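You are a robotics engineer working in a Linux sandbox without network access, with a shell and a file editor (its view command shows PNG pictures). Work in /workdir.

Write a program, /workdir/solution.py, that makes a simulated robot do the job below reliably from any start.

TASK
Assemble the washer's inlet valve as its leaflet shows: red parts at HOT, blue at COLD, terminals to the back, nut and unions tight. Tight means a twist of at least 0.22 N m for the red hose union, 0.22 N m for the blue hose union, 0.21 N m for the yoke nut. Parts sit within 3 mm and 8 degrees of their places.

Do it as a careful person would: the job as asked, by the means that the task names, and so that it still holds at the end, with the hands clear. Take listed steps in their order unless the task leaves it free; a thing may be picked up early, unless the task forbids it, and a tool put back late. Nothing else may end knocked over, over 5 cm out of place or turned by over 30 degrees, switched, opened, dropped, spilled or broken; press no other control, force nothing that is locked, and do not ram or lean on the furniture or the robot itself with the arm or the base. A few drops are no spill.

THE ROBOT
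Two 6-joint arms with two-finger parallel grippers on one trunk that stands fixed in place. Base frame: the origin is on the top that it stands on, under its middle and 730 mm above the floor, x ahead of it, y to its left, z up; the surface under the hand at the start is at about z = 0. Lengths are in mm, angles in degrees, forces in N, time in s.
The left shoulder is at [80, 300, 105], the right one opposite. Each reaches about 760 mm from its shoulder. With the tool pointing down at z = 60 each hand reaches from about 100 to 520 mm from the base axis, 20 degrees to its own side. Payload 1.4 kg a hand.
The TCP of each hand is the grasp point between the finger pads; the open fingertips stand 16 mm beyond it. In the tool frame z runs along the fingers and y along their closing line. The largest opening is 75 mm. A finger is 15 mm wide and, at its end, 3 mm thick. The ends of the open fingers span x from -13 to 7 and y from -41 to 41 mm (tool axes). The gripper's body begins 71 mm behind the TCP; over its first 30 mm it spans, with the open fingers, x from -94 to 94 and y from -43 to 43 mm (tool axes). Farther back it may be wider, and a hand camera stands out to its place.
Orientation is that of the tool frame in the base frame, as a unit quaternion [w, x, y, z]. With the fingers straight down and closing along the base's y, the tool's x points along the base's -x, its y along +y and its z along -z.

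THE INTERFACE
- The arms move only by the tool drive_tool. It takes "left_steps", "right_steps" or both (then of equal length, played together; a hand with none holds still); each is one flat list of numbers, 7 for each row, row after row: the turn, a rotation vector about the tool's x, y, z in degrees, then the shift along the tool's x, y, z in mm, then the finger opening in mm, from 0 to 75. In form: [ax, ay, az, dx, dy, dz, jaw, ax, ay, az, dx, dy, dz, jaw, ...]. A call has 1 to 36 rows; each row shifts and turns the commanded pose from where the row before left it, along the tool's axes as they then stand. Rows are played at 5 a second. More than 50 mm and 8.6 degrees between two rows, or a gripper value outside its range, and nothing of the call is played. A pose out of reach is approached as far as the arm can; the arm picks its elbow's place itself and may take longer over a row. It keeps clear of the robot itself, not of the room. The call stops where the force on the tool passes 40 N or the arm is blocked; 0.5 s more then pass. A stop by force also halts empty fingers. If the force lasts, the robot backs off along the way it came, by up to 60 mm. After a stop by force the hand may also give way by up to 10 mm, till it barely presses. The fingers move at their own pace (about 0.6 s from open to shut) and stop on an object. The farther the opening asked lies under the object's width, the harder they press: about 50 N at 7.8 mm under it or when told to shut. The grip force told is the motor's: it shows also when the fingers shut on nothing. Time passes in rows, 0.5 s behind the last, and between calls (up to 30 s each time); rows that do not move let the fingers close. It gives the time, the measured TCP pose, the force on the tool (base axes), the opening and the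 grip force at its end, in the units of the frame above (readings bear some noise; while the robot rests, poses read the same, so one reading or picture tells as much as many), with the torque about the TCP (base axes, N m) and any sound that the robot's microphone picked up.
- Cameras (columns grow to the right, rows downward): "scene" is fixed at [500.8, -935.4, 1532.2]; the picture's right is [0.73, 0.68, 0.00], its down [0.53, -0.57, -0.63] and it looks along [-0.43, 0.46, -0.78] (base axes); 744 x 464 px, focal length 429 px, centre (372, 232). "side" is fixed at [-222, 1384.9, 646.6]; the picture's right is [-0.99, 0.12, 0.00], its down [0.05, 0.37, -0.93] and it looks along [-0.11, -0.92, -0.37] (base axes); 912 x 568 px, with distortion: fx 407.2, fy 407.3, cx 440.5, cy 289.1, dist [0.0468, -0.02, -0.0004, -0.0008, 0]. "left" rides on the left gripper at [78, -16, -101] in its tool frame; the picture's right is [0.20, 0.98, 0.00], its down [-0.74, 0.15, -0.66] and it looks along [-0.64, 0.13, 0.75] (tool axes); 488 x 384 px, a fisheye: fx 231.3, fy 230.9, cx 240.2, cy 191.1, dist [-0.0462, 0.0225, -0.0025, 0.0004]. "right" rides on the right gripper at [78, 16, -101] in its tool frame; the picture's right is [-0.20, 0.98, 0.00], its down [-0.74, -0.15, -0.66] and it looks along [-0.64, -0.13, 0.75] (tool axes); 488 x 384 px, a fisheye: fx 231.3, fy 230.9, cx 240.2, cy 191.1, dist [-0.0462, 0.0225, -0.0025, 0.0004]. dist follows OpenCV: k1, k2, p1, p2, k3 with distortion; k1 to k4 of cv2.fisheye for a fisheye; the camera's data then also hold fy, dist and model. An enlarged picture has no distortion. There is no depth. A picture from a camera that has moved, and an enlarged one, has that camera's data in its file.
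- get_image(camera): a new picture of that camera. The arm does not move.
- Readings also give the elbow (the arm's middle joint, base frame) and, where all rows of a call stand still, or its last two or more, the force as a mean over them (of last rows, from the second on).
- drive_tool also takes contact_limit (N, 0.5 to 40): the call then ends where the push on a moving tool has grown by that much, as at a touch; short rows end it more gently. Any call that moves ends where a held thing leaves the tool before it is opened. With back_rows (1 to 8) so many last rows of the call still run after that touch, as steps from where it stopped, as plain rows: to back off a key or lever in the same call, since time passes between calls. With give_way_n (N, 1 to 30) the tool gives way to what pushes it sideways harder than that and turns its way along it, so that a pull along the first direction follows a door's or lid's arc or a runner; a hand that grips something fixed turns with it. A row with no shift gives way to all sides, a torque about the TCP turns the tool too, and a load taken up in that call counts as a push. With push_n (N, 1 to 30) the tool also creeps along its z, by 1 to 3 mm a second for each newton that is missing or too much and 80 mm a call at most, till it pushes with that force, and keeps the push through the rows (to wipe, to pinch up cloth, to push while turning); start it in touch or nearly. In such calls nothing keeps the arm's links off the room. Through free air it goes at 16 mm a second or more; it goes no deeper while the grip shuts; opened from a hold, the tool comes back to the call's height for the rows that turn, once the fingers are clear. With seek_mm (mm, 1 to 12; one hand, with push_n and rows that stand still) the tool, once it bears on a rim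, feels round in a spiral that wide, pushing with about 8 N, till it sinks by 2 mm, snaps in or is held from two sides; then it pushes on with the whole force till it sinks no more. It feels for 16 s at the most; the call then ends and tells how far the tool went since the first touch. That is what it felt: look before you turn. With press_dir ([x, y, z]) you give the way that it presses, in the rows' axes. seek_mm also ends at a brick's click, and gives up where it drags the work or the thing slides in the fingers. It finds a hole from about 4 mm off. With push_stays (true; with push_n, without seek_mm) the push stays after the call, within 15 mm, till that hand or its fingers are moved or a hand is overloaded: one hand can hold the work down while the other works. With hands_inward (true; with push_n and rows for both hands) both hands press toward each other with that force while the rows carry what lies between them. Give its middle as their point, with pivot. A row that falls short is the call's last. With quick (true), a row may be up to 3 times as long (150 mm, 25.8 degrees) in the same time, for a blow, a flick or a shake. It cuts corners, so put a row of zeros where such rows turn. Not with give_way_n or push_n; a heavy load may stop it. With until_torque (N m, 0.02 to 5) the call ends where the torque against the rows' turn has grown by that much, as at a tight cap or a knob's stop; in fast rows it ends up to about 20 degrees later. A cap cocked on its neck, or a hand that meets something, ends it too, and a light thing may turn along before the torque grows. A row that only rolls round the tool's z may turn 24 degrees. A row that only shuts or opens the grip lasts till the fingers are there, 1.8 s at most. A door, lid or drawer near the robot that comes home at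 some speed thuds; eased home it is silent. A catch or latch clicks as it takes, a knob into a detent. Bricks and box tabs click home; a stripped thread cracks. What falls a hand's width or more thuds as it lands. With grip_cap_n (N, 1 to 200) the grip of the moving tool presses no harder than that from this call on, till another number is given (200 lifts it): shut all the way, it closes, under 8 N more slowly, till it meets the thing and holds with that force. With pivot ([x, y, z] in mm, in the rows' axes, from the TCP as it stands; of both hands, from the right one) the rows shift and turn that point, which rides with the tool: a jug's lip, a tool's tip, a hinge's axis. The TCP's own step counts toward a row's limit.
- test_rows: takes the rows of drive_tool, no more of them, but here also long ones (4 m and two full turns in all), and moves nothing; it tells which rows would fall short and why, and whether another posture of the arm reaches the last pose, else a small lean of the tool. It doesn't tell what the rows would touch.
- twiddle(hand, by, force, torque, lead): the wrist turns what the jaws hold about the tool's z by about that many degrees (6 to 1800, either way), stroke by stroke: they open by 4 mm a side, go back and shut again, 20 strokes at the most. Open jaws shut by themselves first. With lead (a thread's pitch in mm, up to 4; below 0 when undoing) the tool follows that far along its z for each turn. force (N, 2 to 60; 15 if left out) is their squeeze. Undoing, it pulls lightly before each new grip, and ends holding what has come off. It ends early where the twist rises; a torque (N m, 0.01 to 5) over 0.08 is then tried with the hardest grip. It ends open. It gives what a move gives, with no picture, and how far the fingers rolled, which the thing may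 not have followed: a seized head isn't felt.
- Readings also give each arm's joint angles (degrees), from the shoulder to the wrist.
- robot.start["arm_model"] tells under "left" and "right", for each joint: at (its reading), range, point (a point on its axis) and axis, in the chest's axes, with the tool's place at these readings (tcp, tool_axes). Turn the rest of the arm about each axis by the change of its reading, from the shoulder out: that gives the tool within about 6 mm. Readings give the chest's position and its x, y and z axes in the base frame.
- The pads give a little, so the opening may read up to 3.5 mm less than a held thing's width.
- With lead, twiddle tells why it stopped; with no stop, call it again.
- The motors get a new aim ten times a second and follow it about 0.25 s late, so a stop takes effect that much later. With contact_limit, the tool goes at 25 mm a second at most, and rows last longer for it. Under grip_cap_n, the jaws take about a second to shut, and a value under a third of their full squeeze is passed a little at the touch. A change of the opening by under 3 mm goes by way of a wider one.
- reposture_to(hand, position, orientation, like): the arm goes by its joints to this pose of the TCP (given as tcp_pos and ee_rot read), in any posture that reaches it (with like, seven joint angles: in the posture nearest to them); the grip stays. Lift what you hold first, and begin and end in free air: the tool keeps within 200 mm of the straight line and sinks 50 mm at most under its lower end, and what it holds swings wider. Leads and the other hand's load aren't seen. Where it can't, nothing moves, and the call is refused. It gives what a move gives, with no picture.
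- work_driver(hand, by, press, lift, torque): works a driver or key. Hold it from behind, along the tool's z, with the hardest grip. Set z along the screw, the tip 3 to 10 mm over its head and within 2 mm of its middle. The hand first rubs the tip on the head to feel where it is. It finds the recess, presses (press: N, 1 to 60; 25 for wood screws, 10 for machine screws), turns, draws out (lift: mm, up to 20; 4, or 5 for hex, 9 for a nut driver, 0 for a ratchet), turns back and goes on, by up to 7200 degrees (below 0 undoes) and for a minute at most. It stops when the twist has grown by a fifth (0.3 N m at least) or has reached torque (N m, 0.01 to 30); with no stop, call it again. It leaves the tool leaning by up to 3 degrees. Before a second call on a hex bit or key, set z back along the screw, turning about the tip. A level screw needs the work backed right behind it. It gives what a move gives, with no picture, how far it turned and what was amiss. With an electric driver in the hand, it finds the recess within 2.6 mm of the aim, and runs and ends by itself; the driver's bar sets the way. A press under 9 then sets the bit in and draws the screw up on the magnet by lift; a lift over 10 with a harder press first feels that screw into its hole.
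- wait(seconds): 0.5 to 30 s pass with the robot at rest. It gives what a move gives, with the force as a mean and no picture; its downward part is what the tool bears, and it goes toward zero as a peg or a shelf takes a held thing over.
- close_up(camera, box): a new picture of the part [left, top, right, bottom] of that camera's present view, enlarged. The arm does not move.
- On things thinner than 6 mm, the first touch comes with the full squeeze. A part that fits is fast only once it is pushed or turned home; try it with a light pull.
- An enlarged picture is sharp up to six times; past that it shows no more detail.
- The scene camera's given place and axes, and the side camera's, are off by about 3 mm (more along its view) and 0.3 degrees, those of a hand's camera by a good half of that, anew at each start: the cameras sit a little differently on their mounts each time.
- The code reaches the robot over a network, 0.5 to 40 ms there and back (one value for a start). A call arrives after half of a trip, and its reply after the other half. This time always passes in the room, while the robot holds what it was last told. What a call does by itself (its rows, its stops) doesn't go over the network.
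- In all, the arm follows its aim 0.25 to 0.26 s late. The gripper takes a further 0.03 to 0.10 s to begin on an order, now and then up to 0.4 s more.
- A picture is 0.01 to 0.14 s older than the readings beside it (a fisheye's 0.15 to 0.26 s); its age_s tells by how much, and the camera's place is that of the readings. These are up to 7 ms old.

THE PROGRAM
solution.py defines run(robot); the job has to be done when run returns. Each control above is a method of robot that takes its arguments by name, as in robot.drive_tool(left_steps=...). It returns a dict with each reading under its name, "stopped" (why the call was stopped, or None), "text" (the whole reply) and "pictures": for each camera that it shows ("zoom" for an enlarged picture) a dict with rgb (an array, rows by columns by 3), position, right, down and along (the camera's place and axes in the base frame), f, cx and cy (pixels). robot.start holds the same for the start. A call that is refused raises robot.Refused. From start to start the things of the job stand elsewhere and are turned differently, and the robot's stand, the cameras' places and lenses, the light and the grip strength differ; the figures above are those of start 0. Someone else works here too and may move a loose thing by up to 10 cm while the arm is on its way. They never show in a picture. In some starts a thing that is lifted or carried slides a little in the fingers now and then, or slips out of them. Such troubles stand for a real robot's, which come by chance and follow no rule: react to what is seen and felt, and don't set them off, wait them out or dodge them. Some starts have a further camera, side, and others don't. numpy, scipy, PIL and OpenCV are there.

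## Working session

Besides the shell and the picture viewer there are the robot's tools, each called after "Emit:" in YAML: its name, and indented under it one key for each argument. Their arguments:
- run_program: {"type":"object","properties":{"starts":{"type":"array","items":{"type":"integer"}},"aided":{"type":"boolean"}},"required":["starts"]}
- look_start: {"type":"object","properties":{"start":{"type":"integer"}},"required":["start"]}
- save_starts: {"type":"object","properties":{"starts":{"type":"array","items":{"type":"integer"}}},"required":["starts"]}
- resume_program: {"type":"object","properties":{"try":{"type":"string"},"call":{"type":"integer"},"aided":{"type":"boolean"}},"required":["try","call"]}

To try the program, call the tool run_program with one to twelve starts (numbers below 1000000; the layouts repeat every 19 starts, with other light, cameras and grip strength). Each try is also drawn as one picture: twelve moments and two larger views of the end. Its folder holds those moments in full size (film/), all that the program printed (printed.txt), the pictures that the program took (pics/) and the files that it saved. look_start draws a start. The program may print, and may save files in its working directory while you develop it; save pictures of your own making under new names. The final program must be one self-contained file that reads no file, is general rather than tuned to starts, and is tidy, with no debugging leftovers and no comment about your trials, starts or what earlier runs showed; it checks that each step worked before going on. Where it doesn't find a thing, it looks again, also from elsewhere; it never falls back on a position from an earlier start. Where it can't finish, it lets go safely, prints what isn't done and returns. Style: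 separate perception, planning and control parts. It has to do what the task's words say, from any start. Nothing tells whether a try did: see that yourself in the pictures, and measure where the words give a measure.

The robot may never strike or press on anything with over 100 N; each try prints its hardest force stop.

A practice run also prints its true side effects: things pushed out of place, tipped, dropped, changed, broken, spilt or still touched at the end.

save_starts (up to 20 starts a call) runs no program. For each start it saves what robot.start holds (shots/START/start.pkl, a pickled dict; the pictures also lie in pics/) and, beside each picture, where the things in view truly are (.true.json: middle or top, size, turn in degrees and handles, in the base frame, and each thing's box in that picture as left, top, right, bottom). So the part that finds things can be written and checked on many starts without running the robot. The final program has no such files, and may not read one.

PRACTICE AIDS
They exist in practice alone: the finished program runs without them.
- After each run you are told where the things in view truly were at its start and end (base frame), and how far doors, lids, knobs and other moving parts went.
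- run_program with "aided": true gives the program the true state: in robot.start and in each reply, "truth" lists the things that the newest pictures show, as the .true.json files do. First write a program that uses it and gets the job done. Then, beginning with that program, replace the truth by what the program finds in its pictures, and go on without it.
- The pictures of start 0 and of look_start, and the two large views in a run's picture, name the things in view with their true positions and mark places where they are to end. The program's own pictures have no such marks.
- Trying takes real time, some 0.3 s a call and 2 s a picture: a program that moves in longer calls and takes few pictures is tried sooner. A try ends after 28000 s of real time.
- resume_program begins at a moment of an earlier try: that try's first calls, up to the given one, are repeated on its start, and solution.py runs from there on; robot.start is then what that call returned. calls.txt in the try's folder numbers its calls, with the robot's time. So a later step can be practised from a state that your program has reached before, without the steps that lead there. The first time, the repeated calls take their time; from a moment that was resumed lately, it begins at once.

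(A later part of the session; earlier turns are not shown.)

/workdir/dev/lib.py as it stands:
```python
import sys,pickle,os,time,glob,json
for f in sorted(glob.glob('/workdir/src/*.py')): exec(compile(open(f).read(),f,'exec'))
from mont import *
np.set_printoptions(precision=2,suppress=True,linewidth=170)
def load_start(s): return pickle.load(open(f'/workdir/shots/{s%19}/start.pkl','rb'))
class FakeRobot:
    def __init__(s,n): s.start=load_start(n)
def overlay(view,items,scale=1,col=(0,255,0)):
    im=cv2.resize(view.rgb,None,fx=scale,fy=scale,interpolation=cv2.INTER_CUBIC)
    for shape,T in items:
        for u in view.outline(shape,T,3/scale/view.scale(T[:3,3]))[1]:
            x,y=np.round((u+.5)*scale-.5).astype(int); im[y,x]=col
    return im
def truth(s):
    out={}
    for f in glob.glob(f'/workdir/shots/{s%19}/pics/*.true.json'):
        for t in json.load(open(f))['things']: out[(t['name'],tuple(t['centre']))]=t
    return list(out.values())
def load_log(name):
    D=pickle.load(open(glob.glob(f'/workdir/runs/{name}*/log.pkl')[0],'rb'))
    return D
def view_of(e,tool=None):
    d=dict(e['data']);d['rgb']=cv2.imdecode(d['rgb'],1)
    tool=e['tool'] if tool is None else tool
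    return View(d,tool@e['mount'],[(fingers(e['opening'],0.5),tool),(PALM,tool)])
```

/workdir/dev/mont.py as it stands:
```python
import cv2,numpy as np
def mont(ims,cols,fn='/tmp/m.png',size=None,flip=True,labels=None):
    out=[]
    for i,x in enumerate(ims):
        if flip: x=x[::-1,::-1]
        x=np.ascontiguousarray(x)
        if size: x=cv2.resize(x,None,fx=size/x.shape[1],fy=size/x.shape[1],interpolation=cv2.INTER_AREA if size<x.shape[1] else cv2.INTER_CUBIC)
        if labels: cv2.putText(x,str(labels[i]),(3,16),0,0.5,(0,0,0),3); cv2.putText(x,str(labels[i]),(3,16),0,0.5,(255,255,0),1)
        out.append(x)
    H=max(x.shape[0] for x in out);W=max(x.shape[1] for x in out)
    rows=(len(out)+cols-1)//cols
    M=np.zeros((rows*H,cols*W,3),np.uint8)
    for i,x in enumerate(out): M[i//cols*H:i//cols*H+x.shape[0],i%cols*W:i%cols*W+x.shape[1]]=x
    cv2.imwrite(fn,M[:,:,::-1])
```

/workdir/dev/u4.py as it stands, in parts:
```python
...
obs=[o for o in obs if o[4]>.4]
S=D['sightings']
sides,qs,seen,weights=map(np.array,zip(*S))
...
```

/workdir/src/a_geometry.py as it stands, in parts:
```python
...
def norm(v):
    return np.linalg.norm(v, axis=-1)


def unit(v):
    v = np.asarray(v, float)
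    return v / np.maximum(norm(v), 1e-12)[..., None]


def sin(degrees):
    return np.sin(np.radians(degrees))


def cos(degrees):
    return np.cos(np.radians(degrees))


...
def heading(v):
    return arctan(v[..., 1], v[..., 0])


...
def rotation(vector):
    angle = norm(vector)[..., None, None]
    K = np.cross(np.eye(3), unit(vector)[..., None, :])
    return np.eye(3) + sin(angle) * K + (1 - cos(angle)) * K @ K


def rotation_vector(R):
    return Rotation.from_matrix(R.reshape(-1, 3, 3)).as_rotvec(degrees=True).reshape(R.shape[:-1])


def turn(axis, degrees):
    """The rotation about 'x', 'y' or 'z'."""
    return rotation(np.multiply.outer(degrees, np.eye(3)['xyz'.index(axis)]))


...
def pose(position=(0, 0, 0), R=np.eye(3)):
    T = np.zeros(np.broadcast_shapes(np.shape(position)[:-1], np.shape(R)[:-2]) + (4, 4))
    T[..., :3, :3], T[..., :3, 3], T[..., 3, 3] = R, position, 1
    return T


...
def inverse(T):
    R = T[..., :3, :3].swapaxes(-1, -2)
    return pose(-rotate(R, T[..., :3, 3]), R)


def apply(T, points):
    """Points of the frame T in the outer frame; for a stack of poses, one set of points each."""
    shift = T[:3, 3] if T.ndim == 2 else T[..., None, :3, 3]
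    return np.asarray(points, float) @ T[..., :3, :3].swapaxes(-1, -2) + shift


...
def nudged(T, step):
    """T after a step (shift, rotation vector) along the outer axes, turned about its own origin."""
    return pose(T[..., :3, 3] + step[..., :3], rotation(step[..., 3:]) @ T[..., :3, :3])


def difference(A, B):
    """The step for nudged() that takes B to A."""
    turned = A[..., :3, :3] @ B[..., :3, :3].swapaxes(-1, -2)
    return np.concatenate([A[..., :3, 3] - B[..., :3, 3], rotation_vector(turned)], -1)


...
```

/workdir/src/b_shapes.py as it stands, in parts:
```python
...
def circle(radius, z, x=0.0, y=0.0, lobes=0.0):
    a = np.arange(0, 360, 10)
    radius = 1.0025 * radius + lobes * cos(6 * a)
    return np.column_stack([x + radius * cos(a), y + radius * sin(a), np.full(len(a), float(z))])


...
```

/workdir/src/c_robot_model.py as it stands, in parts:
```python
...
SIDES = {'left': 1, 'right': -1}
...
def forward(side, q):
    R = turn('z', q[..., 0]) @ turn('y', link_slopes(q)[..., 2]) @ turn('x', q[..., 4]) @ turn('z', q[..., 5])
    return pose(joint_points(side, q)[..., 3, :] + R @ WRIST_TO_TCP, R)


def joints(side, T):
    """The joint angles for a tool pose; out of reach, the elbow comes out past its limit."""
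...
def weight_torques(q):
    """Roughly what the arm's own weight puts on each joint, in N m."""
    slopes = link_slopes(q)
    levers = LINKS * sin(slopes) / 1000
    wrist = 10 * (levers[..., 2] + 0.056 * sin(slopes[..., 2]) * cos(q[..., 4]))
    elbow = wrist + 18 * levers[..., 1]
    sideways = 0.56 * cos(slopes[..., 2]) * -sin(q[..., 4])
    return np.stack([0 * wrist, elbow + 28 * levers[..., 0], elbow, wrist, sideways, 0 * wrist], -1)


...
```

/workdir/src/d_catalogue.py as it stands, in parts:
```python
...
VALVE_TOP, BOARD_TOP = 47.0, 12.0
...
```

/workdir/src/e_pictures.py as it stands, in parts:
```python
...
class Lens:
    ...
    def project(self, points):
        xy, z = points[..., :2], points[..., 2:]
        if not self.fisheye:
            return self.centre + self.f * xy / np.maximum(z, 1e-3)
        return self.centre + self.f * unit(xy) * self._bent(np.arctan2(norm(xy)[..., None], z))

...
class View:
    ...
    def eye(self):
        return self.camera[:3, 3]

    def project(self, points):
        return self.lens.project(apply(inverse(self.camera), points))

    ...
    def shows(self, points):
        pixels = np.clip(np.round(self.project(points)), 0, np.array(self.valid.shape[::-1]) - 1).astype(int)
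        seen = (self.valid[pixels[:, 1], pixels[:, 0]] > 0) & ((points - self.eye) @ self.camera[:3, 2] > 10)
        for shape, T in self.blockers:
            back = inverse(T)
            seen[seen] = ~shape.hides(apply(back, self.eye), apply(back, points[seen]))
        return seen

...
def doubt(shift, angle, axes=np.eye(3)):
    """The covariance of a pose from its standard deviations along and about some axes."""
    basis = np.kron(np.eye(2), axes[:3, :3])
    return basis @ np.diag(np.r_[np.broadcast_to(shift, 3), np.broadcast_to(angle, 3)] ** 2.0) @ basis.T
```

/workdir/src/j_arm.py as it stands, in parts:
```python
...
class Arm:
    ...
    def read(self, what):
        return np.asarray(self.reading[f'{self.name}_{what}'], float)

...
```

```bash
cd /workdir; export OMP_NUM_THREADS=1 OPENBLAS_NUM_THREADS=1
python3 - <<'E'
import re
p='/workdir/src/c_robot_model.py';s=open(p).read()
s=s.replace("sideways = 0.56 * cos(slopes[..., 2]) * -sin(q[..., 4])","sideways = 0.56 * cos(slopes[..., 2]) * sin(q[..., 4])")
open(p,'w').write(s)
E
cat > src/g_calibration.py <<'E'
# =============================================================================
# Perception: where the arms truly are, learnt from their sightings of the valve
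# =============================================================================

class Calibration:
    """The stand may lean; each arm has joint offsets, joint flex under its weight, and an offset of the tool."""

    USUAL = np.r_[np.zeros(6), 0, 0, 0, 0.5, 1.2, 0, -0.7, 0, 0, 0, 0, 0]
    SPREAD = np.r_[1, 1, 1.5, 2.5, 2.5, 2, 0.01, 0.1, 0.15, 0.5, 0.7, 0.01, 0.7, 0.7, 0.7, 0.3, 0.3, 0.3]

    def __init__(self):
        self.errors = {side: self.USUAL for side in SIDES.values()}
        self.stand, self.valve, self.sightings = np.eye(4), None, []

    def tool(self, side, q):
        """The tool's true pose at these joint readings."""
        errors = self.errors[side]
        return self.stand @ forward(side, q + errors[:6] + errors[6:12] * weight_torques(q)) @ nudged(np.eye(4), errors[12:])

    def readings(self, side, tool):
        """The joint readings at which the tool truly has this pose."""
        errors = self.errors[side]
        q = joints(side, inverse(self.stand) @ tool @ inverse(nudged(np.eye(4), errors[12:]))) - errors[:6]
        return q - errors[6:12] * weight_torques(q - errors[6:12] * weight_torques(q))

    def learn(self, side, q, fit):
        """Takes in a fit of the valve that was made with the present errors at these joint readings."""
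        covariance = 2 * np.linalg.inv(fit.information) + doubt(0.35, 0.12)
        weight = np.linalg.cholesky(np.linalg.inv(covariance)).T
        self.sightings.append((side, q, inverse(self.tool(side, q)) @ fit.pose, weight))
        sides, qs, seen, weights = map(np.array, zip(*self.sightings))

        def adopt(x):
            self.valve = pose([x[0], x[1], VALVE_TOP], turn('z', x[2]))
            self.stand = pose([0, 0, x[3]], rotation(np.r_[x[4:6], 0]))
            self.errors = dict(zip(SIDES.values(), x[6:].reshape(2, -1)))

        def residuals(x):
            adopt(x)
            out = [x[2:6] / [20, 3, 1, 1]]
            for side, errors in self.errors.items():
                mine = sides == side
                out.append((errors - self.USUAL) / self.SPREAD)
                if mine.any():
                    off = difference(self.tool(side, qs[mine]) @ seen[mine], self.valve)
                    off = (weights[mine] @ off[..., None])[..., 0]
                    out.append((off / (1 + (norm(off)[:, None] / 5) ** 2) ** 0.25).ravel())
            return np.concatenate(out)

        valve = fit.pose if self.valve is None else self.valve
        guess = np.concatenate([valve[:2, 3], [heading(valve[:3, 0]), self.stand[2, 3]],
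                                rotation_vector(self.stand[:3, :3])[:2], *self.errors.values()])
        adopt(least_squares(residuals, guess, method='lm', ftol=1e-4, x_scale=1.0).x)


E
cat >> dev/lib.py <<'E'
def recalibrate(D):
    class F: pass
    cal=Calibration();S=D['sightings'];cal.sightings=list(S[:-1]);cal.valve=D['valve']
    side,q,seen,w=S[-1];f=F();f.pose=cal.tool(side,q)@seen;f.information=w.T@w*4
    cal.learn(side,q,f);return cal
def ortho(views,V,z,xs,ys,res=1.0):
    X,Y=np.meshgrid(np.arange(*xs,res),np.arange(*ys,res),indexing='ij')
    P=apply(V,np.stack([X.ravel(),Y.ravel(),0*X.ravel()],1));P[:,2]=z
    best=np.zeros(len(P));out=np.zeros((len(P),3),np.uint8)
    for v in views:
        ok=v.shows(P);d=v.eye-P;q=ok*v.lens.f[0]/norm(d)*unit(d)[:,2]**4
        uv=np.float32(v.project(P)).reshape(*X.shape,2);im=cv2.remap(v.rgb,uv[...,0],uv[...,1],cv2.INTER_LINEAR).reshape(-1,3)
        m=q>best;out[m]=im[m];best[m]=q[m]
    im=out.reshape(*X.shape,3)[::-1,::-1].copy()
    for x in range(int(np.ceil(xs[0]/50))*50,xs[1],50):
        r=int((xs[1]-x)/res)-1;im[r,::6]=(0,255,0);cv2.putText(im,str(x),(2,r),0,.45,(255,255,0),1)
    for y in range(int(np.ceil(ys[0]/50))*50,ys[1],50):
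        c=int((ys[1]-y)/res)-1;im[::6,c]=(0,255,0);cv2.putText(im,str(y),(c,12),0,.45,(255,255,0),1)
    return im
E
cat > /tmp/a.py <<'E'
import sys; sys.path.insert(0,'/workdir/dev')
from lib import *
D=load_log('011_start5');L=D['log'];t=time.time();cal=recalibrate(D);print(time.time()-t,cal.valve[:3,3],cal.stand)
vs=[view_of(e,cal.tool(e['side'],e['q'])) for e in L if e['tag']=='survey']
im=ortho(vs,cal.valve,12,(-400,300),(-560,540),.7)
cv2.imwrite('/tmp/m.png',im[...,::-1])
print([t for t in truth(5) if 'valve' in t['name']])
print({t['name'] for s in range(19) for t in truth(s)})
E
python3 /tmp/a.py
```

```text
0.452533483505249 [373.56  70.07  47.  ] [[ 1.   -0.   -0.01  0.  ]
 [-0.    1.   -0.    0.  ]
 [ 0.01  0.    1.   -0.15]
 [ 0.    0.    0.    1.  ]]
[{'name': 'valve body', 'centre': [372.0, 70.0, 60.0], 'size': [230.0, 156.0, 97.0], 'yaw': -90.0, 'tilt': 0, 'foot_top_z': [12.0, 109.0], 'box': [-14, -45, 175, 156]}]
{'diaphragm', 'yoke nut', 'coil yoke', 'blue hose union', 'valve body', 'blue coil', 'hose washer', 'strainer', 'plunger', 'red hose union', 'red coil', 'plunger guide'}
```

View /tmp/m.png

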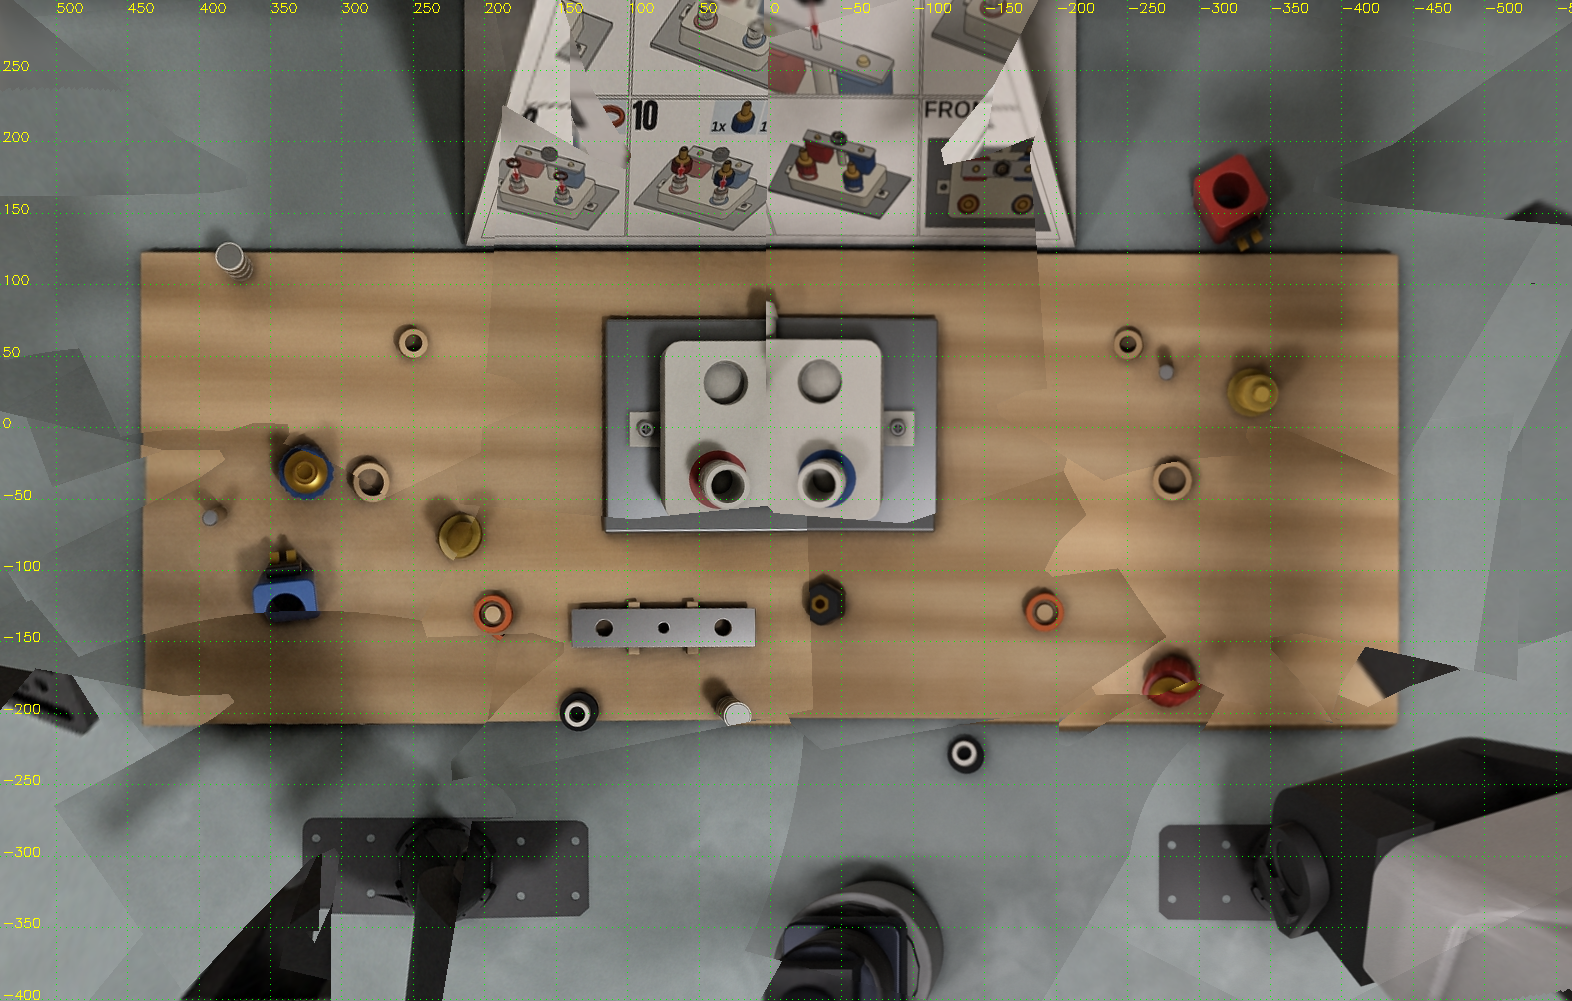

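```bash
cd /workdir; export OMP_NUM_THREADS=1 OPENBLAS_NUM_THREADS=1
cat > /tmp/a.py <<'E'
import sys; sys.path.insert(0,'/workdir/dev')
from lib import *
D=load_log('011_start5');L=D['log'];cal=recalibrate(D)
es=[e for e in L if e['tag']=='survey' and 'dist' in e['data']]
ims=[]
for e in [es[i] for i in (0,1,7,8)]:
    v=view_of(e,cal.tool(e['side'],e['q']))
    im=cv2.resize(v.rgb,None,fx=1.6,fy=1.6)
    for sl,c in ((30,(255,0,0)),(45,(0,255,0)),(60,(0,0,255))):
        for y in (213,-213):
            P=apply(cal.valve,np.array([127,y,-40])+np.outer(np.arange(0,300,5),[cos(sl),0,sin(sl)]))
            for u in v.project(P): cv2.circle(im,tuple(int(a) for a in u*1.6),1,c,-1)
    ims.append(im)
mont(ims,2)
E
python3 /tmp/a.py; cp /tmp/m.png /tmp/m1.png
cat > /tmp/a.py <<'E'
import sys; sys.path.insert(0,'/workdir/dev')
from lib import *
import glob
fs=sorted(glob.glob('/workdir/runs/006_start7/pics/*zoom.png'))
print(len(fs))
mont([cv2.imread(f)[...,::-1] for f in fs[-40:]],8,size=200)
E
python3 /tmp/a.py
```

```text
40
```

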